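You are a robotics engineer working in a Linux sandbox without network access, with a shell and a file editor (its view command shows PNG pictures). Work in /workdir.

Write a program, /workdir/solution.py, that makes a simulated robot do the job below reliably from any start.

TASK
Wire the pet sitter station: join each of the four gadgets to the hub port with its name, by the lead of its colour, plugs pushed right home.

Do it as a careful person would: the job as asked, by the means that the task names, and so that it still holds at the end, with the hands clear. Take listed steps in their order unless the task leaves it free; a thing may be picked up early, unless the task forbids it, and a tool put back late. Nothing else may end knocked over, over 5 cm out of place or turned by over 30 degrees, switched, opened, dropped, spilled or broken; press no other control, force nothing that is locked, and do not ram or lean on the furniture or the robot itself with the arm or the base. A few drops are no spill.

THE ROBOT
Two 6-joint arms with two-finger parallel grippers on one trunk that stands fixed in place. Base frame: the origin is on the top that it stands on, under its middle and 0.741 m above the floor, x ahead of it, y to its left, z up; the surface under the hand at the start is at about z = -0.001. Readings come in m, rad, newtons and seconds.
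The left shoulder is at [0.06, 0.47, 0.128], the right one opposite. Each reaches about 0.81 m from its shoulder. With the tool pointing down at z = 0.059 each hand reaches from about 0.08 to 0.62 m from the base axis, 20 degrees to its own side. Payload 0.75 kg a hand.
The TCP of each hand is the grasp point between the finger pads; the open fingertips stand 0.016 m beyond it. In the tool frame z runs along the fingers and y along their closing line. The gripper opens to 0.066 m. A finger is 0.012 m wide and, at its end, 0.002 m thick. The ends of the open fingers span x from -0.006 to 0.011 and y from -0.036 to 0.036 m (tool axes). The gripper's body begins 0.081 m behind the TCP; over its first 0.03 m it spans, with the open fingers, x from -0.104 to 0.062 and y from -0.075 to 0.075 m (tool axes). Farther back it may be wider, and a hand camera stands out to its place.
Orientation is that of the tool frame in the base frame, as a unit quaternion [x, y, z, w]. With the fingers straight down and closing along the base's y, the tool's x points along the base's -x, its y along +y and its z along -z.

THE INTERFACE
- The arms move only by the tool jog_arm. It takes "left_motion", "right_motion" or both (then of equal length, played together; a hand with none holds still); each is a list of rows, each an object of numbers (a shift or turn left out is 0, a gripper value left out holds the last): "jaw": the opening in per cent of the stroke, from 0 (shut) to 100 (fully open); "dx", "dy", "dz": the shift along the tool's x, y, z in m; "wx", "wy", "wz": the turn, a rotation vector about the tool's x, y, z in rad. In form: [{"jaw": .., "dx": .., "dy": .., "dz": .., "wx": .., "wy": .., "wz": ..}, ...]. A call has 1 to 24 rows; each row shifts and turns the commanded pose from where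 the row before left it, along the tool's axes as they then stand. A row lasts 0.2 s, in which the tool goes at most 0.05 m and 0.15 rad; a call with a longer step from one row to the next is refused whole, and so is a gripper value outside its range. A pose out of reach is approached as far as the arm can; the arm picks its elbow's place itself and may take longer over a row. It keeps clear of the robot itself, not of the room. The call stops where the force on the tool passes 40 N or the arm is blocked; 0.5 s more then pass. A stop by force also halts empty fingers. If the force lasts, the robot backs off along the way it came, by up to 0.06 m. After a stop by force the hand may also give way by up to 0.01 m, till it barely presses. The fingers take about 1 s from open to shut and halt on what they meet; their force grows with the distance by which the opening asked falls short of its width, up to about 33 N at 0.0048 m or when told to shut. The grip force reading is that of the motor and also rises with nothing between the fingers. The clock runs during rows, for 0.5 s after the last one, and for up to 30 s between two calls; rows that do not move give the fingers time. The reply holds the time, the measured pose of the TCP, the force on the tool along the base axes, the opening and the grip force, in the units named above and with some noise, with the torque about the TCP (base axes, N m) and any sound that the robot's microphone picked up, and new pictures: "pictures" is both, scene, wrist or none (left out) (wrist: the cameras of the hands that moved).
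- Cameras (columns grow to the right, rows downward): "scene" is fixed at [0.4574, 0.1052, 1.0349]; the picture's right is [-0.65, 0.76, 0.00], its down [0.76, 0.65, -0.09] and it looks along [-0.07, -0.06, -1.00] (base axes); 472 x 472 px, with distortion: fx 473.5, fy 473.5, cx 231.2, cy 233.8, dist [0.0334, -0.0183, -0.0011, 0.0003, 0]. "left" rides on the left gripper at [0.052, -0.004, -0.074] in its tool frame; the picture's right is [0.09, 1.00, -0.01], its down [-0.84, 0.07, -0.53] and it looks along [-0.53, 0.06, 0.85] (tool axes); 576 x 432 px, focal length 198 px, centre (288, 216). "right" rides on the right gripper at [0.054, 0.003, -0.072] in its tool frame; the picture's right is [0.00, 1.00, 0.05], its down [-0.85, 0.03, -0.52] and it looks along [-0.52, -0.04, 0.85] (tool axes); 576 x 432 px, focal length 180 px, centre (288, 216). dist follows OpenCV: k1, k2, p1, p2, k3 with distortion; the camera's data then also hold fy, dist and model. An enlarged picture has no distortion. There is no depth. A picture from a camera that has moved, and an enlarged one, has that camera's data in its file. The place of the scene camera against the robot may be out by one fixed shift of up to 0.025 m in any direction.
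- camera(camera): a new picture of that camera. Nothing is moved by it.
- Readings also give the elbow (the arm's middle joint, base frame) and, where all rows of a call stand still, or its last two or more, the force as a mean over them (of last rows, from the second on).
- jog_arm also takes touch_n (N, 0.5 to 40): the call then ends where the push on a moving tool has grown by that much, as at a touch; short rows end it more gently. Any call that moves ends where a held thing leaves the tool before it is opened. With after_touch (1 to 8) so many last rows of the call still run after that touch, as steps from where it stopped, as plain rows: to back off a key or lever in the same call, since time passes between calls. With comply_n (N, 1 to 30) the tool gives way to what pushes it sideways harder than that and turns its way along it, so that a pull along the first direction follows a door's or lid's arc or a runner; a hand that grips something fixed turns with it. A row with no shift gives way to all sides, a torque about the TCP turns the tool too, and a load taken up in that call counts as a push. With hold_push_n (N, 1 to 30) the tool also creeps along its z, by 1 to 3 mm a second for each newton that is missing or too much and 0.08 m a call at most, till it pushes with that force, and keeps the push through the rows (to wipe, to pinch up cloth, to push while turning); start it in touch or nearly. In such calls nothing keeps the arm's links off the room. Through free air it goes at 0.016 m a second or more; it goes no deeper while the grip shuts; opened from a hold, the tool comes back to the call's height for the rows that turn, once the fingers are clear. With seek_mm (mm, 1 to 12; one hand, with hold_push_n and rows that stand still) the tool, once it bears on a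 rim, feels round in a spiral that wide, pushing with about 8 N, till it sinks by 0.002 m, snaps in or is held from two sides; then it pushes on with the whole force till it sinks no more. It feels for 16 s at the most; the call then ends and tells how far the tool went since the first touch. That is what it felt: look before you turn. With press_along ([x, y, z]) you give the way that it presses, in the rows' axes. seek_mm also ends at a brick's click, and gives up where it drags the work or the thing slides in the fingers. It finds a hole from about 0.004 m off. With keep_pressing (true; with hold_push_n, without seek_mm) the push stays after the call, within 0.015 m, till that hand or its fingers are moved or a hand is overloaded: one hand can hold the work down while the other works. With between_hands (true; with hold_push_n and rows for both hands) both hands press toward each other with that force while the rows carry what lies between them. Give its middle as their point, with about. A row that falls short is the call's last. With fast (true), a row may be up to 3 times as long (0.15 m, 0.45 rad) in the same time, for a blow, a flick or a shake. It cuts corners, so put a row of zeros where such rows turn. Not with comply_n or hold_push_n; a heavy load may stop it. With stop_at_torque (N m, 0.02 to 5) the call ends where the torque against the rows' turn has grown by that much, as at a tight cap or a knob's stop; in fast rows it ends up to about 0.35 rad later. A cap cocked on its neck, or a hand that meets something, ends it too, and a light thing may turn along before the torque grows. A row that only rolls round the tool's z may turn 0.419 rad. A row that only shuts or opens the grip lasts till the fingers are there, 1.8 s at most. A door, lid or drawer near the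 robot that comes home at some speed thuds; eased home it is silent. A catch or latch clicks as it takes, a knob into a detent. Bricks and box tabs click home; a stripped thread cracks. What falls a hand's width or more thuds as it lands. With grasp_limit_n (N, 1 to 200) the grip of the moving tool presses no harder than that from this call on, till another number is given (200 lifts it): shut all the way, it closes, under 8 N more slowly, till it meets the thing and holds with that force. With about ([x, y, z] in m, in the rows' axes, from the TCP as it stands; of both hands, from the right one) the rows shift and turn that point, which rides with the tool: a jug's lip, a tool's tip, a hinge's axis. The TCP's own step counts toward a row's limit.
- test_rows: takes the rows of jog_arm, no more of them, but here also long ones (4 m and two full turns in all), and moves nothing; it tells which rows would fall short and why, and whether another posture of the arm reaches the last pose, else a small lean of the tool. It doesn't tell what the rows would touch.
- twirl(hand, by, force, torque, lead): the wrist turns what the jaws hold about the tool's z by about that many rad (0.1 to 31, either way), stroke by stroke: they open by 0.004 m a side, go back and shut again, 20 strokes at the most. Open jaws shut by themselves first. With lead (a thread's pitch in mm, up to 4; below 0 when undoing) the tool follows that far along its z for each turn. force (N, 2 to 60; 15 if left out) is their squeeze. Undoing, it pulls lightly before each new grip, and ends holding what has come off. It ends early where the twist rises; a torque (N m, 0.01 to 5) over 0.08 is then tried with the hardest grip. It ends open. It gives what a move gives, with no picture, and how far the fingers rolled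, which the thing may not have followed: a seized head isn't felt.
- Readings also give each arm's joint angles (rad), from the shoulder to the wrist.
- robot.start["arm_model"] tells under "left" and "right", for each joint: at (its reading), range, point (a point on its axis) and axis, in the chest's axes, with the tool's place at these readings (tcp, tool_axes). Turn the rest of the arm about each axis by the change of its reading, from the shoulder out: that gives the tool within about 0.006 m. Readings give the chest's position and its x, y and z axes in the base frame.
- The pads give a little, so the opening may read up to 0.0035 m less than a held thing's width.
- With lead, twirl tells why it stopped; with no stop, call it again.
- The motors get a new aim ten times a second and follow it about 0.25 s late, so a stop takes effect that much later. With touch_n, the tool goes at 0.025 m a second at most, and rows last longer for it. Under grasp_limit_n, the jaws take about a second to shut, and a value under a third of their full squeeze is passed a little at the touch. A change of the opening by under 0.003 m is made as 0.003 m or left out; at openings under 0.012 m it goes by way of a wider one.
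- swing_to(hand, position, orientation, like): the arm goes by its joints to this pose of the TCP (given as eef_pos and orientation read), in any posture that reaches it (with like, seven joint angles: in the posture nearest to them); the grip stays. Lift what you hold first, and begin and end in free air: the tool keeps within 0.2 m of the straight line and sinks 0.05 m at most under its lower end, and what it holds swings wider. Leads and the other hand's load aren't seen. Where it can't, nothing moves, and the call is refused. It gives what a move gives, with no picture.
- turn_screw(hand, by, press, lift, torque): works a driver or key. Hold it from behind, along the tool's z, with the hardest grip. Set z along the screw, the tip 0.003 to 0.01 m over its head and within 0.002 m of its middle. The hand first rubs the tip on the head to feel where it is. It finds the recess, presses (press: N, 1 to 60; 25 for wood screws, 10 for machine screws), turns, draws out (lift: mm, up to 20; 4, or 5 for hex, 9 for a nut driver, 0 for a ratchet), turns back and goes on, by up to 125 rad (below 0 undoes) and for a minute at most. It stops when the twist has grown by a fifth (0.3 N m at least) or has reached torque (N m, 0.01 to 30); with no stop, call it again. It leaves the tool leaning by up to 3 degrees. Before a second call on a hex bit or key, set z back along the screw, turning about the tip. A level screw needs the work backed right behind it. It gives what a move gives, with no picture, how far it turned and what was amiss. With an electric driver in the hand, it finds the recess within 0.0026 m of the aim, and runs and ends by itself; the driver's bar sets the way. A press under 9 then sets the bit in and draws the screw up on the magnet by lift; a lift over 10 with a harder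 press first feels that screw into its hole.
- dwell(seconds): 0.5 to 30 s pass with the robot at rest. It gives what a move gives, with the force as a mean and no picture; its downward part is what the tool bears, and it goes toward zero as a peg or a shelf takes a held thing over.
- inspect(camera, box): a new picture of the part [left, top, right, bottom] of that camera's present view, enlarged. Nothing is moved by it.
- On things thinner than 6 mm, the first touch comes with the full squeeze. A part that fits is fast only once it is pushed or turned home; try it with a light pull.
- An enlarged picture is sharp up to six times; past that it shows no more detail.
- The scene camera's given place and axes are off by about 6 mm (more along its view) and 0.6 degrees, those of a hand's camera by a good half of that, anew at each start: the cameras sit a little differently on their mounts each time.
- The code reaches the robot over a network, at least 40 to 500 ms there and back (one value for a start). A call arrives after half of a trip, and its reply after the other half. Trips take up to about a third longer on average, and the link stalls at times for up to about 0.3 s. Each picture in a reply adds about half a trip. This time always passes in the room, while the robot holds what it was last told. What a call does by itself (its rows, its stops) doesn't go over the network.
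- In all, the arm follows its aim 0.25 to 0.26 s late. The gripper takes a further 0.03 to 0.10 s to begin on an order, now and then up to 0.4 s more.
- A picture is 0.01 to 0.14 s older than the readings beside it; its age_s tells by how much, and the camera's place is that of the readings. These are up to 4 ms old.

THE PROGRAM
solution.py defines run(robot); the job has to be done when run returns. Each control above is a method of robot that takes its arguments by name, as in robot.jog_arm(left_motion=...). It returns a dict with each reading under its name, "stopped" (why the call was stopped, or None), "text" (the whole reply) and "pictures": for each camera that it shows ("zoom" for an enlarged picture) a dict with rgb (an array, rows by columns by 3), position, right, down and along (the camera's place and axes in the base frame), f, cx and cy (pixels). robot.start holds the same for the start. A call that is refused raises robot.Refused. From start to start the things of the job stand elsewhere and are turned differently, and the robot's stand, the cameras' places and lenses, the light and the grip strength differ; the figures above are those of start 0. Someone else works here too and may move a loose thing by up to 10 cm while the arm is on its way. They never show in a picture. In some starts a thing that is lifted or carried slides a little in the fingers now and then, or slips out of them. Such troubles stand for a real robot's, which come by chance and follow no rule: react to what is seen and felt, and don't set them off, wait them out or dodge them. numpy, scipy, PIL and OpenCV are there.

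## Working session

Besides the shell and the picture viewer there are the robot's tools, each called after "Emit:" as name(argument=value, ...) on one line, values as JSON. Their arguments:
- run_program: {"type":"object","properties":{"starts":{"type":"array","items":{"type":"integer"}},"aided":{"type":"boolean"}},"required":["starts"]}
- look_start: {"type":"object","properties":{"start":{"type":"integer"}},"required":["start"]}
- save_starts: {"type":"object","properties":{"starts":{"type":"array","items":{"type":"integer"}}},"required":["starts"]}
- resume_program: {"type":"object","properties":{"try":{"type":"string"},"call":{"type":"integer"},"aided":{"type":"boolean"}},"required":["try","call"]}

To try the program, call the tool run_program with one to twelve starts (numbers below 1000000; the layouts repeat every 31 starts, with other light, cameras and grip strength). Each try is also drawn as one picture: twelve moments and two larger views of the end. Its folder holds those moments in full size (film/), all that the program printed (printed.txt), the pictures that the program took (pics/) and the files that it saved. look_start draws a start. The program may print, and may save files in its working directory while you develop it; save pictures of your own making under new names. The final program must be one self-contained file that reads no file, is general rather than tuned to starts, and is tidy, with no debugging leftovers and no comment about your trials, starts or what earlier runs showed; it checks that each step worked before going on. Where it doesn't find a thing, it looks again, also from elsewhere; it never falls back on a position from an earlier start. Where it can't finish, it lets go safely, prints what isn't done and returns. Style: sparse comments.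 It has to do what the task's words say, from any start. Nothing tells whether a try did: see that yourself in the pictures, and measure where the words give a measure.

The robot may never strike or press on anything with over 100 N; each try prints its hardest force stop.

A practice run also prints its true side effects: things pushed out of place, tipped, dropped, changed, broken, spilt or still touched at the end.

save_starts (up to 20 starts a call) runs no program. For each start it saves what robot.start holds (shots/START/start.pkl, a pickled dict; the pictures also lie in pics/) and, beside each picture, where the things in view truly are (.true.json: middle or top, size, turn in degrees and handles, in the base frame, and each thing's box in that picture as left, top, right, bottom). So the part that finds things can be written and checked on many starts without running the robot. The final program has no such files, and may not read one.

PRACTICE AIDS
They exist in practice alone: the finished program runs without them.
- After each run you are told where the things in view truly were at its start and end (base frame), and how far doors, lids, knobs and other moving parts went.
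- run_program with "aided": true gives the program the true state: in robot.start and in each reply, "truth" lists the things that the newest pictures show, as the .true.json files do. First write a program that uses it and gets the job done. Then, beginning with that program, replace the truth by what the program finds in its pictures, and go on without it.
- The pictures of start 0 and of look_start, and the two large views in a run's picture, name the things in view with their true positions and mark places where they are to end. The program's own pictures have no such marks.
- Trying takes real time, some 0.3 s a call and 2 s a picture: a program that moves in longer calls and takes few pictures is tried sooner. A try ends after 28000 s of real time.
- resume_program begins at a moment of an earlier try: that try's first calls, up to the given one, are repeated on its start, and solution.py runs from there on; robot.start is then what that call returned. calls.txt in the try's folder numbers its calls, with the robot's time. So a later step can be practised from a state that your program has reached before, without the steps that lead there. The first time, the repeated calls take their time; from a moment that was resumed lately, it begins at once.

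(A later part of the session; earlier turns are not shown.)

Emit:
run_program(starts=[53,55,57,59,61,75,79,85,71,35,52,47])

```text
start 53: the program ran to its end; ended at 1073 s after 627 calls; force stops 0; side effects: none; picture: runs/027_start53/film.png
truly, at the start (base frame, m): green lead middle [0.523, -0.22, 0.011]; green plug middle [0.42, -0.306, 0.015], turned 129.0 degrees; green plug middle [0.426, -0.199, 0.015], turned 113.0 degrees; black lead middle [0.538, -0.016, 0.011]; black plug middle [0.439, -0.054, 0.015], turned 55.0 degrees; black plug middle [0.447, 0.065, 0.015], turned 107.0 degrees; blue lead middle [0.574, 0.155, 0.01]; blue plug middle [0.461, 0.126, 0.015], turned 83.0 degrees; blue plug middle [0.48, 0.229, 0.015], turned 54.0 degrees; red lead middle [0.534, 0.366, 0.011]; red plug middle [0.423, 0.259, 0.015], turned 125.0 degrees; red plug middle [0.446, 0.431, 0.015], turned 90.0 degrees; pet sitter station middle [0.299, 0.088, 0.065], turned 86.0 degrees; wiring board middle [0.419, 0.08, 0.003], turned 86.0 degrees
truly, at the end (base frame, m): green lead middle [0.43, -0.06, 0.029]; green plug middle [0.348, 0.018, 0.046], turned 85.0 degrees; green plug middle [0.341, -0.076, 0.046], turned 86.0 degrees; black lead middle [0.456, 0.215, 0.026]; black plug middle [0.357, 0.107, 0.046], turned 87.0 degrees; black plug middle [0.375, 0.342, 0.046], turned 84.0 degrees; blue lead middle [0.435, -0.059, 0.028]; blue plug middle [0.334, -0.173, 0.046], turned 87.0 degrees; blue plug middle [0.352, 0.062, 0.046], turned 83.0 degrees; red lead middle [0.467, 0.186, 0.026]; red plug middle [0.361, 0.149, 0.045], turned 84.0 degrees; red plug middle [0.367, 0.242, 0.046], turned 86.0 degrees; tea towel middle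 [0.666, -0.691, 0.14], its own corners [[0.834, -0.803, 0.138], [0.832, -0.799, 0.14], [0.826, -0.8, 0.141], [0.821, -0.8, 0.143]], 27% lying open
All four leads are plugged in.

start 55: the program ran to its end; ended at 1502 s after 711 calls; force stops 0; side effects: none; picture: runs/027_start55/film.png
truly, at the start (base frame, m): green lead middle [0.533, -0.297, 0.003]; green plug middle [0.438, -0.385, 0.007], turned 82.0 degrees; green plug middle [0.425, -0.2, 0.007], turned 97.0 degrees; black lead middle [0.529, -0.083, 0.003]; black plug middle [0.442, -0.127, 0.007], turned 87.0 degrees; black plug middle [0.416, -0.086, 0.007], turned 91.0 degrees; blue lead middle [0.583, 0.145, 0.003]; blue plug middle [0.483, 0.055, 0.007], turned 117.0 degrees; blue plug middle [0.504, 0.133, 0.007], turned 140.0 degrees; red lead middle [0.547, 0.276, 0.003]; red plug middle [0.442, 0.259, 0.007], turned 53.0 degrees; red plug middle [0.455, 0.35, 0.007], turned 83.0 degrees; pet sitter station middle [0.332, 0.021, 0.056], turned 85.0 degrees; wiring board middle [0.451, 0.009, -0.005], turned 85.0 degrees
truly, at the end (base frame, m): green lead middle [0.463, -0.129, 0.021]; green plug middle [0.379, -0.048, 0.037], turned 84.0 degrees; green plug middle [0.37, -0.14, 0.037], turned 85.0 degrees; black lead middle [0.492, 0.144, 0.017]; black plug middle [0.39, 0.038, 0.037], turned 86.0 degrees; black plug middle [0.412, 0.267, 0.037], turned 82.0 degrees; blue lead middle [0.466, -0.128, 0.02]; blue plug middle [0.362, -0.234, 0.037], turned 87.0 degrees; blue plug middle [0.384, -0.006, 0.037], turned 82.0 degrees; red lead middle [0.501, 0.113, 0.018]; red plug middle [0.394, 0.079, 0.037], turned 81.0 degrees; red plug middle [0.403, 0.17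, 0.038], turned 85.0 degrees
All four leads are plugged in.

start 57: the program ran to its end; ended at 1231 s after 669 calls; force stops 0; side effects: none; picture: runs/027_start57/film.png
truly, at the start (base frame, m): green lead middle [0.506, -0.242, 0.005]; green plug middle [0.425, -0.331, 0.008], turned 114.0 degrees; green plug middle [0.38, -0.179, 0.008], turned 99.0 degrees; black lead middle [0.505, -0.112, 0.006]; black plug middle [0.391, -0.098, 0.008], turned 47.0 degrees; black plug middle [0.446, -0.012, 0.008], turned 64.0 degrees; blue lead middle [0.507, 0.137, 0.005]; blue plug middle [0.421, 0.022, 0.008], turned 121.0 degrees; blue plug middle [0.409, 0.16, 0.008], turned 136.0 degrees; red lead middle [0.503, 0.307, 0.005]; red plug middle [0.405, 0.237, 0.008], turned 56.0 degrees; red plug middle [0.416, 0.431, 0.008], turned 71.0 degrees; pet sitter station middle [0.277, 0.031, 0.057], turned 90.0 degrees; wiring board middle [0.397, 0.03, -0.003], turned 90.0 degrees
truly, at the end (base frame, m): green lead middle [0.414, -0.113, 0.024]; green plug middle [0.331, -0.033, 0.039], turned 89.0 degrees; green plug middle [0.33, -0.125, 0.039], turned 90.0 degrees; black lead middle [0.426, 0.168, 0.02]; black plug middle [0.333, 0.053, 0.039], turned 91.0 degrees; black plug middle [0.335, 0.283, 0.039], turned 88.0 degrees; blue lead middle [0.425, -0.104, 0.021]; blue plug middle [0.331, -0.22, 0.039], turned 92.0 degrees; blue plug middle [0.331, 0.009, 0.039], turned 88.0 degrees; red lead middle [0.438, 0.146, 0.019]; red plug middle [0.334, 0.095, 0.039], turned 87.0 degrees; red plug middle [0.334, 0.186, 0.039], turned 90.0 degrees
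Trying again: sabotage.
Trying again: sabotage.
All four leads are plugged in.

start 59: the program ran to its end; ended at 1138 s after 659 calls; force stops 0; side effects: none; picture: runs/027_start59/film.png
truly, at the start (base frame, m): green lead middle [0.547, -0.245, 0.01]; green plug middle [0.445, -0.265, 0.014], turned 74.0 degrees; green plug middle [0.438, -0.198, 0.014], turned 92.0 degrees; black lead middle [0.507, -0.049, 0.01]; black plug middle [0.41, -0.051, 0.014], turned 60.0 degrees; black plug middle [0.414, 0.046, 0.014], turned 62.0 degrees; blue lead middle [0.473, 0.155, 0.01]; blue plug middle [0.368, 0.072, 0.014], turned 111.0 degrees; blue plug middle [0.371, 0.189, 0.014], turned 84.0 degrees; red lead middle [0.43, 0.362, 0.01]; red plug middle [0.341, 0.301, 0.014], turned 52.0 degrees; red plug middle [0.327, 0.462, 0.014], turned 83.0 degrees; pet sitter station middle [0.275, 0.061, 0.062], turned 96.0 degrees; wiring board middle [0.395, 0.073, 0.002], turned 96.0 degrees
truly, at the end (base frame, m): green lead middle [0.426, -0.066, 0.029]; green plug middle [0.333, 0.003, 0.044], turned 95.0 degrees; green plug middle [0.342, -0.088, 0.044], turned 96.0 degrees; black lead middle [0.408, 0.209, 0.024]; black plug middle [0.327, 0.088, 0.044], turned 97.0 degrees; black plug middle [0.305, 0.315, 0.044], turned 94.0 degrees; blue lead middle [0.434, -0.054, 0.026]; blue plug middle [0.353, -0.182, 0.044], turned 98.0 degrees; blue plug middle [0.33, 0.045, 0.044], turned 93.0 degrees; red lead middle [0.398, 0.229, 0.027]; red plug middle [0.324, 0.131, 0.044], turned 98.0 degrees; red plug middle [0.315, 0.219, 0.044], turned 96.0 degrees
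All four leads are plugged in.

start 61: the program ran to its end; ended at 1102 s after 629 calls; force stops 0; side effects: none; picture: runs/027_start61/film.png
truly, at the start (base frame, m): green lead middle [0.477, -0.221, 0.011]; green plug middle [0.368, -0.304, 0.016], turned 115.0 degrees; green plug middle [0.392, -0.217, 0.016], turned 146.0 degrees; black lead middle [0.522, -0.089, 0.011]; black plug middle [0.412, -0.11, 0.016], turned 83.0 degrees; black plug middle [0.439, 0.021, 0.016], turned 52.0 degrees; blue lead middle [0.522, 0.089, 0.011]; blue plug middle [0.459, 0.076, 0.016], turned 38.0 degrees; blue plug middle [0.407, 0.19, 0.016], turned 72.0 degrees; red lead middle [0.53, 0.304, 0.011]; red plug middle [0.406, 0.262, 0.016], turned 117.0 degrees; red plug middle [0.45, 0.373, 0.016], turned 68.0 degrees; pet sitter station middle [0.301, 0.049, 0.068], turned 82.0 degrees; wiring board middle [0.42, 0.033, 0.004], turned 82.0 degrees
truly, at the end (base frame, m): green lead middle [0.421, -0.122, 0.033]; green plug middle [0.349, -0.027, 0.049], turned 82.0 degrees; green plug middle [0.337, -0.125, 0.048], turned 83.0 degrees; black lead middle [0.467, 0.17, 0.026]; black plug middle [0.363, 0.064, 0.048], turned 84.0 degrees; black plug middle [0.396, 0.307, 0.048], turned 80.0 degrees; blue lead middle [0.43, -0.117, 0.03]; blue plug middle [0.323, -0.226, 0.049], turned 84.0 degrees; blue plug middle [0.355, 0.017, 0.048], turned 80.0 degrees; red lead middle [0.478, 0.14, 0.026]; red plug middle [0.369, 0.109, 0.048], turned 83.0 degrees; red plug middle [0.382, 0.204, 0.049], turned 82.0 degrees; tea towel middle [0.572, -0.752, 0.141], its own corners [[0.727, -0.881, 0.139], [0.726, -0.876, 0.141], [0.719, -0.877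, 0.142], [0.715, -0.876, 0.144]], 27% lying open
All four leads are plugged in.

start 75: the program ran to its end; ended at 1332 s after 743 calls; force stops 0; side effects: none; picture: runs/027_start75/film.png
truly, at the start (base frame, m): green lead middle [0.456, -0.302, 0.004]; green plug middle [0.334, -0.365, 0.008], turned 76.0 degrees; green plug middle [0.376, -0.25, 0.008], turned 116.0 degrees; black lead middle [0.436, -0.016, 0.005]; black plug middle [0.34, -0.125, 0.008], turned 115.0 degrees; black plug middle [0.337, 0.041, 0.008], turned 115.0 degrees; blue lead middle [0.445, 0.12, 0.004]; blue plug middle [0.365, 0.026, 0.008], turned 88.0 degrees; blue plug middle [0.325, 0.191, 0.008], turned 102.0 degrees; red lead middle [0.47, 0.311, 0.004]; red plug middle [0.335, 0.266, 0.008], turned 96.0 degrees; red plug middle [0.399, 0.378, 0.008], turned 86.0 degrees; pet sitter station middle [0.235, 0.034, 0.057], turned 85.0 degrees; wiring board middle [0.354, 0.024, -0.003], turned 85.0 degrees
truly, at the end (base frame, m): green lead middle [0.358, -0.122, 0.025]; green plug middle [0.282, -0.035, 0.039], turned 85.0 degrees; green plug middle [0.275, -0.126, 0.039], turned 86.0 degrees; black lead middle [0.393, 0.155, 0.019]; black plug middle [0.292, 0.051, 0.039], turned 86.0 degrees; black plug middle [0.312, 0.279, 0.038], turned 83.0 degrees; blue lead middle [0.37, -0.113, 0.02]; blue plug middle [0.267, -0.22, 0.039], turned 86.0 degrees; blue plug middle [0.287, 0.008, 0.039], turned 83.0 degrees; red lead middle [0.403, 0.125, 0.019]; red plug middle [0.296, 0.093, 0.038], turned 84.0 degrees; red plug middle [0.304, 0.183, 0.039], turned 86.0 degrees; tea towel middle [0.5, -0.751, 0.134], its own corners [[0.658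, -0.877, 0.132], [0.656, -0.873, 0.134], [0.65, -0.873, 0.135], [0.645, -0.873, 0.137]], 27% lying open
Trying again: the black plug sits badly in the fingers.
Trying again: sabotage.
Trying again: sabotage.
All four leads are plugged in.

start 79: the program ran to its end; ended at 1743 s after 848 calls; force stops 0; side effects: none; picture: runs/027_start79/film.png
truly, at the start (base frame, m): green lead middle [0.594, -0.263, 0.004]; green plug middle [0.455, -0.307, 0.009], turned 97.0 degrees; green plug middle [0.518, -0.224, 0.009], turned 84.0 degrees; black lead middle [0.644, -0.04, 0.004]; black plug middle [0.556, -0.12, 0.009], turned 60.0 degrees; black plug middle [0.539, 0.048, 0.009], turned 96.0 degrees; blue lead middle [0.655, 0.144, 0.004]; blue plug middle [0.542, 0.085, 0.009], turned 63.0 degrees; blue plug middle [0.573, 0.26, 0.009], turned 73.0 degrees; red lead middle [0.625, 0.391, 0.004]; red plug middle [0.552, 0.3, 0.009], turned 115.0 degrees; red plug middle [0.492, 0.441, 0.009], turned 78.0 degrees; pet sitter station middle [0.405, 0.071, 0.061], turned 90.0 degrees; wiring board middle [0.525, 0.07, -0.003], turned 90.0 degrees
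truly, at the end (base frame, m): green lead middle [0.549, -0.058, 0.023]; green plug middle [0.461, 0.003, 0.041], turned 88.0 degrees; green plug middle [0.46, -0.096, 0.041], turned 90.0 degrees; black lead middle [0.556, 0.217, 0.02]; black plug middle [0.464, 0.095, 0.041], turned 90.0 degrees; black plug middle [0.468, 0.341, 0.041], turned 88.0 degrees; blue lead middle [0.552, -0.075, 0.023]; blue plug middle [0.459, -0.197, 0.041], turned 91.0 degrees; blue plug middle [0.463, 0.048, 0.041], turned 87.0 degrees; red lead middle [0.557, 0.219, 0.027]; red plug middle [0.466, 0.142, 0.041], turned 92.0 degrees; red plug middle [0.466, 0.237, 0.042], turned 89.0 degrees
All four leads are plugged in.

start 85: the program ran to its end; ended at 1622 s after 894 calls; force stops 0; side effects: none; picture: runs/027_start85/film.png
truly, at the start (base frame, m): green lead middle [0.581, -0.308, 0.004]; green plug middle [0.511, -0.357, 0.008], turned 95.0 degrees; green plug middle [0.443, -0.294, 0.008], turned 85.0 degrees; black lead middle [0.59, -0.158, 0.004]; black plug middle [0.458, -0.175, 0.008], turned 66.0 degrees; black plug middle [0.545, -0.034, 0.008], turned 33.0 degrees; blue lead middle [0.636, 0.073, 0.004]; blue plug middle [0.5, 0.015, 0.008], turned 103.0 degrees; blue plug middle [0.562, 0.137, 0.008], turned 65.0 degrees; red lead middle [0.658, 0.269, 0.004]; red plug middle [0.591, 0.194, 0.008], turned 108.0 degrees; red plug middle [0.528, 0.314, 0.008], turned 59.0 degrees; pet sitter station middle [0.409, -0.003, 0.058], turned 83.0 degrees; wiring board middle [0.528, -0.019, -0.004], turned 83.0 degrees
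truly, at the end (base frame, m): green lead middle [0.536, -0.157, 0.023]; green plug middle [0.459, -0.08, 0.039], turned 82.0 degrees; green plug middle [0.447, -0.173, 0.039], turned 84.0 degrees; black lead middle [0.577, 0.112, 0.019]; black plug middle [0.472, 0.008, 0.039], turned 85.0 degrees; black plug middle [0.501, 0.241, 0.039], turned 81.0 degrees; blue lead middle [0.542, -0.159, 0.021]; blue plug middle [0.436, -0.269, 0.039], turned 84.0 degrees; blue plug middle [0.465, -0.036, 0.039], turned 81.0 degrees; red lead middle [0.584, 0.09, 0.018]; red plug middle [0.477, 0.051, 0.039], turned 83.0 degrees; red plug middle [0.488, 0.142, 0.039], turned 83.0 degrees
All four leads are plugged in.

start 71: the program ran to its end; ended at 1959 s after 1139 calls; force stops 0; side effects: none; picture: runs/027_start71/film.png
truly, at the start (base frame, m): green lead middle [0.676, -0.176, 0.004]; green plug middle [0.551, -0.227, 0.008], turned 75.0 degrees; green plug middle [0.592, -0.103, 0.008], turned 86.0 degrees; black lead middle [0.607, 0.026, 0.004]; black plug middle [0.522, -0.023, 0.008], turned 56.0 degrees; black plug middle [0.499, 0.128, 0.008], turned 80.0 degrees; blue lead middle [0.549, 0.259, 0.004]; blue plug middle [0.488, 0.148, 0.008], turned 104.0 degrees; blue plug middle [0.444, 0.269, 0.008], turned 163.0 degrees; red lead middle [0.567, 0.463, 0.003]; red plug middle [0.475, 0.364, 0.008], turned 161.0 degrees; red plug middle [0.488, 0.503, 0.008], turned 109.0 degrees; pet sitter station middle [0.384, 0.096, 0.06], turned 100.0 degrees; wiring board middle [0.502, 0.118, -0.004], turned 100.0 degrees
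truly, at the end (base frame, m): green lead middle [0.549, -0.017, 0.024]; green plug middle [0.454, 0.039, 0.04], turned 100.0 degrees; green plug middle [0.472, -0.058, 0.04], turned 101.0 degrees; black lead middle [0.505, 0.265, 0.021]; black plug middle [0.439, 0.13, 0.04], turned 102.0 degrees; black plug middle [0.394, 0.369, 0.04], turned 99.0 degrees; blue lead middle [0.559, -0.023, 0.021]; blue plug middle [0.491, -0.157, 0.04], turned 102.0 degrees; blue plug middle [0.446, 0.083, 0.04], turned 99.0 degrees; red lead middle [0.526, 0.234, 0.019]; red plug middle [0.431, 0.173, 0.04], turned 99.0 degrees; red plug middle [0.413, 0.268, 0.04], turned 101.0 degrees
All four leads are plugged in.

start 35: the program ran to its end; ended at 1305 s after 654 calls; force stops 0; side effects: none; picture: runs/027_start35/film.png
truly, at the start (base frame, m): green lead middle [0.462, -0.282, 0.005]; green plug middle [0.311, -0.303, 0.009], turned 109.0 degrees; green plug middle [0.417, -0.211, 0.009], turned 75.0 degrees; black lead middle [0.478, -0.045, 0.005]; black plug middle [0.404, -0.136, 0.009], turned 92.0 degrees; black plug middle [0.364, -0.02, 0.009], turned 133.0 degrees; blue lead middle [0.496, 0.15, 0.005]; blue plug middle [0.39, 0.087, 0.009], turned 126.0 degrees; blue plug middle [0.422, 0.146, 0.009], turned 146.0 degrees; red lead middle [0.511, 0.322, 0.005]; red plug middle [0.377, 0.233, 0.009], turned 114.0 degrees; red plug middle [0.452, 0.429, 0.009], turned 79.0 degrees; pet sitter station middle [0.262, 0.049, 0.058], turned 84.0 degrees; wiring board middle [0.381, 0.037, -0.003], turned 84.0 degrees
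truly, at the end (base frame, m): green lead middle [0.384, -0.109, 0.024]; green plug middle [0.309, -0.02, 0.039], turned 84.0 degrees; green plug middle [0.3, -0.112, 0.039], turned 85.0 degrees; black lead middle [0.422, 0.169, 0.02]; black plug middle [0.32, 0.066, 0.039], turned 85.0 degrees; black plug middle [0.343, 0.294, 0.039], turned 82.0 degrees; blue lead middle [0.395, -0.103, 0.021]; blue plug middle [0.292, -0.206, 0.039], turned 87.0 degrees; blue plug middle [0.314, 0.022, 0.039], turned 82.0 degrees; red lead middle [0.431, 0.139, 0.019]; red plug middle [0.324, 0.107, 0.039], turned 83.0 degrees; red plug middle [0.333, 0.198, 0.04], turned 85.0 degrees; tea towel middle [0.583, -0.742, 0.134], its own corners [[0.743, -0.866, 0.132], [0.741, -0.862, 0.134], [0.735, -0.862, 0.136], [0.73, -0.862, 0.138]], 27% lying open
Trying again: sabotage.
Trying again: sabotage.
All four leads are plugged in.

start 52: the program ran to its end; ended at 1559 s after 774 calls; force stops 0; side effects: none; picture: runs/027_start52/film.png
truly, at the start (base frame, m): green lead middle [0.592, -0.254, 0.011]; green plug middle [0.493, -0.27, 0.015], turned 64.0 degrees; green plug middle [0.483, -0.208, 0.015], turned 105.0 degrees; black lead middle [0.631, -0.032, 0.011]; black plug middle [0.546, -0.085, 0.015], turned 61.0 degrees; black plug middle [0.519, 0.057, 0.015], turned 90.0 degrees; blue lead middle [0.605, 0.161, 0.011]; blue plug middle [0.514, 0.089, 0.015], turned 90.0 degrees; blue plug middle [0.502, 0.174, 0.015], turned 137.0 degrees; red lead middle [0.576, 0.404, 0.011]; red plug middle [0.505, 0.254, 0.015], turned 148.0 degrees; red plug middle [0.489, 0.445, 0.015], turned 142.0 degrees; pet sitter station middle [0.401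, 0.058, 0.067], turned 90.0 degrees; wiring board middle [0.521, 0.057, 0.003], turned 90.0 degrees
truly, at the end (base frame, m): green lead middle [0.548, -0.08, 0.031]; green plug middle [0.461, -0.009, 0.048], turned 89.0 degrees; green plug middle [0.46, -0.106, 0.048], turned 90.0 degrees; black lead middle [0.554, 0.202, 0.026]; black plug middle [0.464, 0.083, 0.048], turned 91.0 degrees; black plug middle [0.465, 0.326, 0.048], turned 88.0 degrees; blue lead middle [0.554, -0.085, 0.032]; blue plug middle [0.46, -0.206, 0.048], turned 92.0 degrees; blue plug middle [0.462, 0.037, 0.048], turned 88.0 degrees; red lead middle [0.552, 0.207, 0.03]; red plug middle [0.464, 0.129, 0.048], turned 91.0 degrees; red plug middle [0.465, 0.223, 0.048], turned 90.0 degrees
All four leads are plugged in.

start 47: the program ran to its end; ended at 1122 s after 646 calls; force stops 0; side effects: none; picture: runs/027_start47/film.png
truly, at the start (base frame, m): green lead middle [0.347, -0.325, 0.006]; green plug middle [0.224, -0.318, 0.01], turned 21.0 degrees; green plug middle [0.331, -0.197, 0.01], turned 23.0 degrees; black lead middle [0.431, -0.075, 0.006]; black plug middle [0.307, -0.082, 0.01], turned 67.0 degrees; black plug middle [0.356, 0.01, 0.01], turned 81.0 degrees; blue lead middle [0.455, 0.145, 0.006]; blue plug middle [0.334, 0.08, 0.01], turned 77.0 degrees; blue plug middle [0.38, 0.227, 0.01], turned 117.0 degrees; red lead middle [0.451, 0.36, 0.006]; red plug middle [0.337, 0.26, 0.01], turned 112.0 degrees; red plug middle [0.363, 0.447, 0.01], turned 103.0 degrees; pet sitter station middle [0.191, 0.057, 0.061], turned 84.0 degrees; wiring board middle [0.311, 0.045, -0.002], turned 84.0 degrees
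truly, at the end (base frame, m): green lead middle [0.308, -0.104, 0.029]; green plug middle [0.24, -0.015, 0.042], turned 83.0 degrees; green plug middle [0.23, -0.11, 0.042], turned 84.0 degrees; black lead middle [0.355, 0.184, 0.023]; black plug middle [0.251, 0.075, 0.041], turned 86.0 degrees; black plug middle [0.276, 0.312, 0.041], turned 83.0 degrees; blue lead middle [0.324, -0.098, 0.021]; blue plug middle [0.22, -0.208, 0.042], turned 86.0 degrees; blue plug middle [0.245, 0.029, 0.042], turned 82.0 degrees; red lead middle [0.365, 0.154, 0.02]; red plug middle [0.256, 0.118, 0.041], turned 83.0 degrees; red plug middle [0.266, 0.211, 0.042], turned 83.0 degrees; tea towel middle [0.494, -0.747, 0.135], its own corners [[0.648, -0.877, 0.133], [0.647, -0.872, 0.135], [0.64, -0.873, 0.136], [0.636, -0.872, 0.138]], 27% lying open; ironing board middle [0.594, -0.755, -0.308], turned 174.0 degrees
Trying again: sabotage.
Trying again: sabotage.
All four leads are plugged in.
```

```bash
cd /workdir && for d in runs/027_start*; do echo -n "${d##*_} snaps $(grep -E '^[0-9]+  push' $d/log.txt | grep -c '\* True') pushes $(grep -cE '^[0-9]+  push' $d/log.txt) :"; grep -E '^[0-9]+  push' $d/log.txt | awk '{printf " %s", $(NF-1)}'; echo; done; ./lg '027_start*' | grep -E "##|!!|RISE|askew|STOP|SOUND|PORTS|stalled|searched|withdraw" | tr '\n' ';' | sed 's/##/\n/g' | cut -c1-420
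```

```text
start35 snaps 8 pushes 8 : 10:-8.1* 16:-11.7* 13:-9.0* 13:-8.5* 13:-12.8* 10:-10.9* 10:-12.7* 10:-8.6*
start47 snaps 8 pushes 8 : 19:-9.8* 16:-12.3* 10:-9.3* 16:-8.8* 16:-13.6* 13:-13.1* 10:-13.3* 13:-9.0*
start52 snaps 8 pushes 8 : 13:-9.6* 19:-12.4* 10:-9.3* 13:-9.2* 10:-13.3* 13:-12.0* 13:-13.3* 13:-9.4*
start53 snaps 8 pushes 8 : 16:-10.0* 10:-12.2* 16:-9.9* 13:-8.0* 19:-13.4* 19:-13.0* 19p:-13.5* 13:-8.4*
start55 snaps 8 pushes 8 : 13:-7.9* 16:-12.2* 16:-9.0* 16:-8.6* 10:-13.1* 13:-12.5* 13:-13.4* 16:-8.9*
start57 snaps 8 pushes 8 : 10:-7.3* 16:-11.8* 10:-8.5* 10:-8.5* 13:-12.5* 13:-11.2* 13:-12.9* 13:-8.7*
start59 snaps 8 pushes 8 : 10:-9.0* 13:-11.5* 16:-9.2* 16:-8.3* 16:-13.0* 16:-10.9* 16:-13.1* 13:-8.7*
start61 snaps 8 pushes 8 : 19:-9.8* 13:-12.5* 13:-9.8* 13:-9.2* 16:-11.8* 10:-12.8* 13:-13.6* 16:-9.2*
start71 snaps 8 pushes 8 : 13:-9.0* 10:-12.8* 10:-9.6* 13:-9.4* 13:-13.8* 16:-13.0* 13:-14.0* 16:-9.5*
start75 snaps 8 pushes 8 : 16:-8.8* 19:-11.5* 10:-9.0* 16:-7.7* 16:-12.7* 13:-12.4* 10:-13.1* 13:-8.2*
start79 snaps 8 pushes 8 : 16:-8.6* 10:-11.4* 13:-9.6* 13:-8.6* 16:-14.0* 13:-13.0* 13:-15.3* 16:-10.1*
start85 snaps 8 pushes 8 : 10:-8.5* 13:-12.3* 10:-8.9* 16:-8.7* 13:-13.2* 16:-12.3* 10:-13.8* 13:-8.7*

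 027_start35;208 !! sabotage;220 PORTS {3, 7} {7} [np.float32(1.0)];410 !! sabotage;422 PORTS {1, 3, 4, 5, 7} {3, 4, 5, 7} [np.float32(1.0)];
 027_start47;202 !! sabotage;214 PORTS {3, 7} {7} [np.float32(1.0)];402 !! sabotage;414 PORTS {1, 3, 4, 5, 7} {3, 4, 5, 7} [np.float32(1.0)];
 027_start52;
 027_start53;
 027_start55;
 027_start57;196 !! sabotage;208 PORTS {3, 7} {7} [np.float32(1.0)];395 !! sabotage;407 PORTS {1, 3, 4, 5, 7} {3, 4, 5, 7} [np.float32(1.0)];
 027_start59;
 027_start61;
 027_start71;
 027_start75;89 askew 391 0.2 2.5;89 !! the black plug sits badly in the fingers;273 !! sabotage;285 PORTS {3, 7} {7} [np.float32(1.0)];493 !! sabotage;505 PORTS {1, 3, 4, 5, 7} {3, 4, 5, 7} [np.float32(1.0)];
 027_start79;
 027_start85;
```

View /workdir/runs/027_start71/film.png

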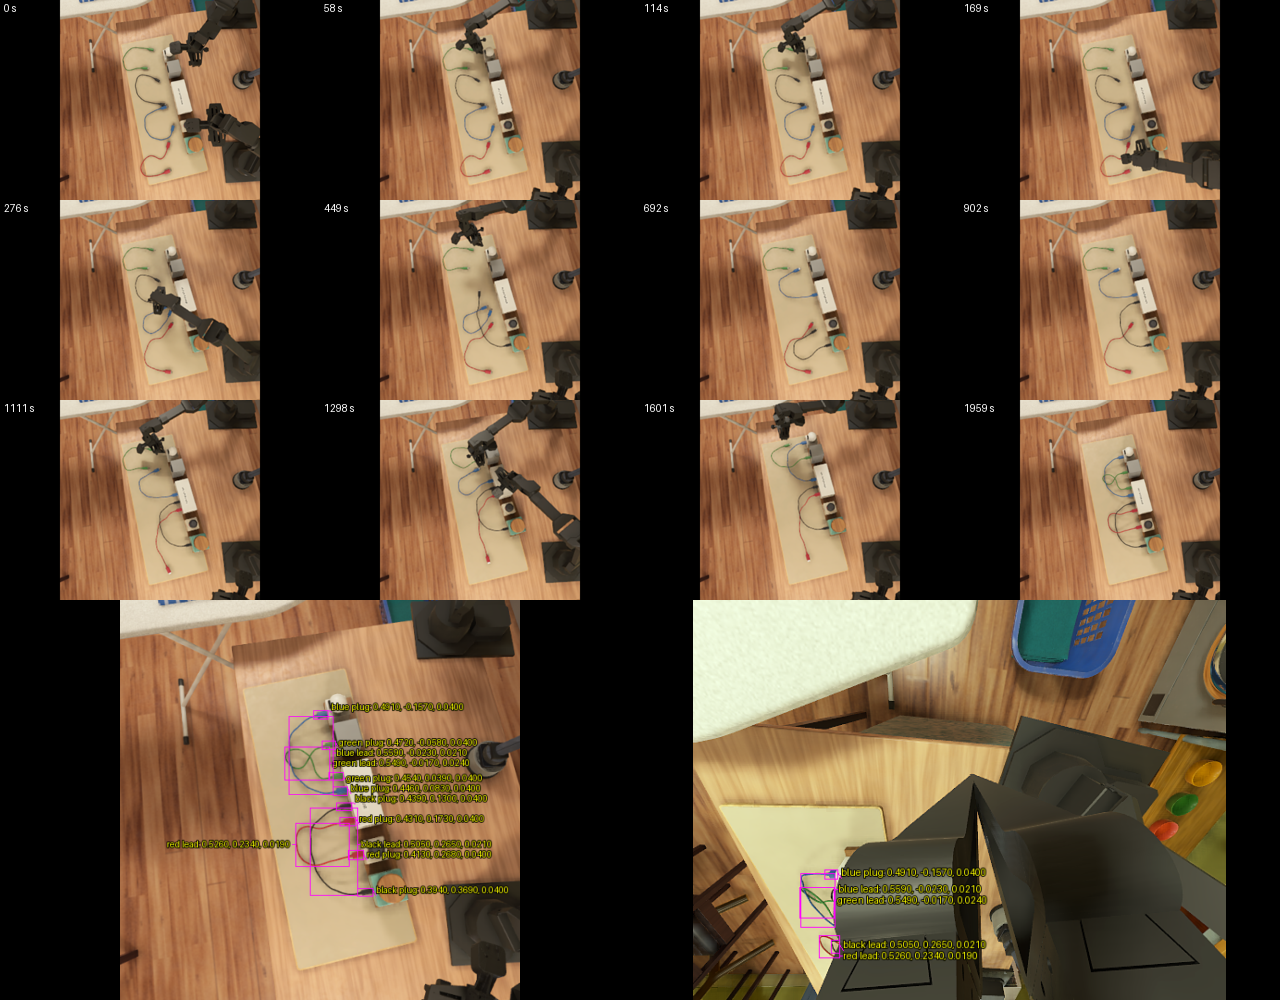

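```bash
cd /workdir && ./lb 027_start71 | cut -c1-210; ./lb 027_start75 0 200 | cut -c1-210; ./lg '027_start*' | grep -E "^[0-9]+ held" | awk '$3<0.66' | cut -c1-90; ./lg '027_start*' | grep -E " line3" | cut -c1-80
```

```text
## 027_start71;19 places p0 p0 p0 p0 p-90 p-90 p-90 0 20
19 shove 29 right [-1 -0.2 0]
34 shove 16 right [-1 -0.2 0]
47 shove 16 right [-1 -0.2 0]
60 shove 16 right [-1 -0.2 0]
73 shove 29 left [-1 -0.2 0]
88 blue3 (65,144,59) L-12/>(55,58,40);held 0.87 [-2 0 -1 -1 1 -0] in 0/34 w-1.1 up1[1 1 1]
114 red5 (114,230,59) L-4/>(70,130,40);held 0.92 [0 0 0 -1 0 -0] in 0/35 w-1.1 up3[0 1 1]
139 black7 (83,13,-22) L-4/;plug 0.68 [0 1 4 1 2 1];plug 0.65 [-2 0 0 0 -2 -0];held 0.77 [-2 0 0 0 -2 0] in 0/31 w-1.1 up3[1 -1 1];line0 0.67 [2.1 0.2 0.1 0.5 0.5 -0.4] 388;push 13:-9.0* True
198 shove 14 right [-1 -0.2 0]
211 shove 14 right [-1 -0.2 0]
224 shove 14 right [-1 -0.2 0]
237 shove 13 right [-1 -0.2 0]
249 black4 (95,-72,74) L-20/>(55,166,40);held 0.86 [0 0 1 0 -1 1] in 0/31 w-1.1 up3[0 0 1]
277 blue0 (77,27,11) L-20/>(55,-121,80);held 0.92 [-4 0 -1 0 -2 -0] in 0/34 w-1.3 up4[2 0 0]
306 blue0 (46,-118,57) Rr16z10/>(70,-205,-20);held 0.76 [-1 0 -2 1 -1 1] in 0/36 w-1.3 up5?[0 0 2]
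336 blue3 (47,62,-29) L-4/;held 0.88 [-1 0 0 0 0 0] in 0/34 w-1.3 up1[1 -1 -0];line0 0.89 [2.5 -0.3 0.4 0 1.7 0.1] 579;push 10:-12.8* True
386 shove 13 right [-1 -0.2 0]
399 shove 13 right [-1 -0.2 0]
412 shove 13 right [-1 -0.2 0]
425 shove 13 right [-1 -0.2 0]
438 black4 (57,172,18) L-8/;held 0.73 [1 0 0 0 -2 0] in 0/31 w-1.1 up2[-1 0 1];line2 0.58 [3.7 -0.4 -0.1 0.3 0.5 -0.1] 549;push 10:-9.6* True
502 shove 12 right [-1 -0.2 0]
515 shove 12 right [-1 -0.2 0]
527 red5 (70,131,40) L-8/;held 0.88 [-2 0 1 0 1 0] in 0/35 w-1.1 up0[1 -1 -0];line1 0.79 [2 0 -0.2 0.3 0.5 0.4] 507;push 13:-9.4* True
583 shove 13 right [-1 -0.2 0]
596 shove 13 right [-1 -0.2 0]
609 shove 13 right [-1 -0.2 0]
622 shove 13 right [-1 -0.2 0]
635 shove 89 left [0.2 -1 0]
660 green1 (123,-152,-15) Rr16x10/>(70,-190,-60);held 0.73 [0 0 -2 -3 0 0] in 0/31 w-0.6 up1?[-1 0 2]
694 green1 (62,-195,-26) R-8/;held 0.86 [0 0 0 0 2 0] in 0/31 w-1.1 up7?[0 0 -1];line2 0.91 [2.7 0.6 0.2 0.2 0.1 0.1] 586;push 13:-13.8* True
759 shove 26 right [-1 -0.2 0]
777 green2 (85,-256,-22) Rr4/>(110,-294,0);held 0.92 [-6 0 -5 0 -3 -1] in 0/31 w-1.1 up-2?[3 2 4]
808 blue0 (83,-120,13) Rr8/>(30,-90,0);held 0.75 [0 0 1 0 0 -0] in 0/34 w-1.3 up0?[0 -1 -0]
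837 blue0 (31,-85,-10) R-4z10/x0;held 0.92 [-1 0 0 0 -3 0] in 0/36 w-1.3 up1[0 -1 -2];line3 0.94 [2.2 0.9 0 -0.5 0.4 0.1] 519;push 16:-13.0* True
913 green2 (104,-294,5) R-4z-10/x5;held 0.86 [-2 0 -1 -1 2 -0] in 0/33 w-1.1 up0?[1 -1 1];line2 0.84 [2.6 -0.2 0.5 5.3 0.6 0.3] 590;push 13:-14.0* True
980 shove 90 left [-0.2 1 0]
1007 shove 51 right [1 0.1 0]
1029 shove 21 left [1 0.2 0]
1044 red6 (111,325,-83) Lr-4/>(55,156,0);held 0.79 [0 0 3 0 -3 -0] in 0/35 w-1.1 up0?[-1 -1 -0]
1070 red6 (58,156,4) L-8/;held 0.89 [0 0 0 -1 -1 -0] in 0/35 w-1.1 up1[0 0 0];line3 0.83 [2.9 0.2 0.5 -0.1 0.4 0.2] 469;push 16:-9.5* True;
## 027_start75;18 places 0 0 0 0 0 0 0 0 5
18 blue3 (21,160,16) L-16/>(55,60,40);held 0.98 [0 0 1 0 -3 -0] in 0/33 w-1.3 up0[-1 0 0]
45 red5 (22,237,11) L-16/>(55,132,40);held 0.99 [-1 0 1 0 -2 -0] in 0/34 w-1.1 up2?[1 -1 0]
71 black7 (46,7,30) L-8/;plug 0.64 [-1 0 0 0 1 -1];held 0.71 [8 0 -4 -1 -7 0] in -10/25 w-1.4 up1[-10 -4 8];89 askew 391 0.2 2.5;89 !! the black plug sits badly in the fingers
105 black7 (117,47,1) L-16/x5;held 0.95 [-1 0 -1 0 -7 -0] in 0/31 w-1.3 up9[1 1 0];line0 0.89 [3.1 0 0 5.2 -0.3 0.3] 431;push 16:-8.8* True
162 black4 (91,-85,73) L-16/>(55,180,20);held 0.86 [-1 0 2 0 -5 -0] in 0/31 w-1.3 up4[0 0 -1]
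192 blue0 (77,0,12) L-12/>(42,-83,40);
242 held 0.64 [-3 0 -6 0 8 4] in 0/35 w+0.4 up-6?[1 1 9]
777 held 0.61 [1 0 0 1 5 -0] in 0/36 w-0.6 up0?[-2 2 1]
202 line3 0.87 [3.9 0 0.6 0 -0.1 -0.3] 559
331 line3 0.88 [4.1 0.1 0.3 -14.6 0.3 0.1] 570
502 line3 0.89 [2.3 0.1 0.1 0 0.1 -0.1] 431
687 line3 0.84 [2.9 0.4 1.2 0.2 0.3 0.1] 514
221 line3 0.88 [2.8 0.3 -0.6 0.1 0.2 -0] 545
289 line3 0.82 [2.5 0 -0.2 0 0.1 -0.2] 497
482 line3 0.87 [3.3 -0.4 0.2 0.2 -0.1 0.4] 447
637 line3 0.86 [2.6 0.3 -0.2 -0.1 0.1 -0.1] 420
889 line3 0.94 [2.2 0.9 0 -0.5 0.4 0.1] 519
1115 line3 0.83 [2.9 0.2 0.5 -0.1 0.4 0.2] 469
267 line3 0.88 [3.1 0.3 0.5 -0.1 0.6 0] 553
431 line3 0.85 [3.9 0.1 0.1 0 -0.5 -0.3] 484
553 line3 0.85 [3 -1.3 0.2 0.3 -0.1 -0.3] 543
681 line3 0.75 [3.9 0.2 0.3 25.1 -0.1 0.2] 565
398 line3 0.93 [2.1 -1 -0.3 -0.2 -0.4 -0] 574
```

```bash
cd /workdir && ./lg -a 027_start71 | awk '$1<=60 || ($1>=198 && $1<=212) || ($1>=759 && $1<=777)' | grep -v -E "route|#side" | cut -c1-70 | tr '\n' ';'; echo; for d in runs/027_start* runs/026_start*; do echo -n "${d##*_}: "; grep "== shove" $d/log.txt | sed -E 's/.*shove ([0-9]+) (.).*\[ *(-?[0-9.]+) +(-?[0-9.]+).*/\2\1(\3,\4)/' | sed -E 's/\(-1\.,[^)]*\)/-x/; s/\(1\.,[^)]*\)/+x/; s/\([^,]*,1\.\)/+y/; s/\([^,]*,-1\.\)/-y/' | tr '\n' ' '; echo; done
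```

```text
## 027_start71;8 #survey q0.92 s0.995 [429.5 105 4 0 0 10.1] [[1.72, 1.62, 1.5, 0.92];11 #face 0.93 [2.9 1.3 -2.7 -4.5 2.4 -3.1];11 bearings right [2.8 -1 2.9] [-4.3 -3.5 2.4];17 #face 0.99 [1.1 1.8 -6 -3.1 1.5 -0.6];17 bearings left [1.5 -1.6 6] [-2.7 -2 0.6];19 places p0 p0 p0 p0 p-90 p-90 p-90 0 20;19 == shove 29 right [-1 -0.2 0];21 #shove [-46 -14 5] [1 1 1] -0.01;22 #shove [-38 -6 14] [9 3 -1] 0.0;23 #shove [-36 1 6] [14 4 -1] 0.02;24 #shove [-29 4 4] [14 3 -0] 0.03;25 #shove [-17 8 3] [8 -2 -0] 0.04;26 #shove [-8 9 2] [8 -2 0] 0.04;27 #shove [-4 10 1] [10 -3 -1] 0.05;34 #survey q0.93 s0.995 [423 102.6 4 0 0 8.8] [[1.73, 1.65, 1.49, 0.89;34 == shove 16 right [-1 -0.2 0];36 #shove [-34 -5 3] [1 0 1] 0.0;37 #shove [-24 -2 15] [9 3 -1] 0.01;38 #shove [-19 4 6] [10 2 1] 0.02;39 #shove [-13 7 3] [12 -1 1] 0.03;40 #shove [-3 9 4] [10 -2 1] 0.04;47 #survey q0.93 s0.995 [423 102.6 4 0 0 8.8] [[1.75, 1.63, 1.53, 0.93;47 == shove 16 right [-1 -0.2 0];49 #shove [-33 -4 5] [0 0 1] 0.0;50 #shove [-24 -2 15] [8 3 -1] 0.01;51 #shove [-19 5 6] [9 2 1] 0.02;52 #shove [-12 8 4] [11 0 1] 0.03;53 #shove [-3 9 4] [9 -1 2] 0.04;60 #survey q0.94 s0.995 [422.9 102.7 4 0 0 8.8] [[1.74, 1.59, 1.51, 0.;60 == shove 16 right [-1 -0.2 0];198 #survey q0.92 s0.995 [406.7 101.5 4 0 0 11.7] [[1.7, 1.65, 1.49, 0;198 == shove 14 right [-1 -0.2 0];200 #shove [-32 -7 4] [1 0 1] 0.0;201 #shove [-22 -3 17] [6 2 -1] 0.01;202 #shove [-19 3 7] [11 3 1] 0.02;203 #shove [-11 7 4] [12 0 1] 0.03;204 #shove [-2 9 4] [9 -1 0] 0.04;211 #survey q0.92 s0.995 [406.3 101.4 4 0 0 11.6] [[1.7, 1.62, 1.48, 1;211 == shove 14 right [-1 -0.2 0];759 #survey q0.91 s0.995 [423.9 15.5 4 0 0 13.6] [[1.66, 1.38], [], [1;759 == shove 26 right [-1 -0.2 0];761 #shove [-44 -11 4] [0 0 1] 0.0;762 #shove [-33 -9 17] [8 2 -1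] 0.0;763 #shove [-30 -5 5] [17 4 -1] 0.01;764 #shove [-20 -2 2] [17 4 -1] 0.01;765 #shove [-11 0 0] [17 4 -1] 0.01;766 #shove [-2 3 -0] [16 3 -1] 0.02;773 #fit 0.54;777 #survey q0.90 s0.995 [407 9.8 4 0 0 10.4] [[1.65, 1.41], [], [1.8,;777 == green2 (85,-256,-22) Rr4/>(110,-294,0);
start35: 
start47: 
start52: r30-x l32-x r45+y l108-y r58+y r33+x l30+x 
start53: 
start55: 
start57: 
start59: 
start61: 
start71: r29-x r16-x r16-x r16-x l29-x r14-x r14-x r14-x r13-x r13-x r13-x r13-x r13-x r12-x r12-x r13-x r13-x r13-x r13-x l89-y r26-x l90+y r51+x l21+x 
start75: 
start79: r30-x l31-x l90-y r18-x l14+x r87+y r41+x l15+x 
start85: r30-x l30-x r110+y l14-x l109-y l19+x r19+x l25+x 
start1: 
start20: 
start33: r29-x l30-x r58+y l63-y r36+x l28+x 
start44: r55-x l35-x r21+y r24-x r22-x r22-x r22-x r22-x 
start48: r29-x l31-x l91-y r15-x l16+x r86+y r34+x l12+x 
start54: r29-x l30-x r110+y l14-x r12+y r12+y l12+y r15+x l110-y r17-x l14+x r27+x l24+x 
start58: r30-x l31-x l74+y r15+x l12-x l74-y r17-x r32+x l37+x 
start6: 
start60: r29-x l30-x r110+y l16-x r13+x l110-y r12-x r60-y r12-y l14+x r20+x l30+x 
start72: 
```

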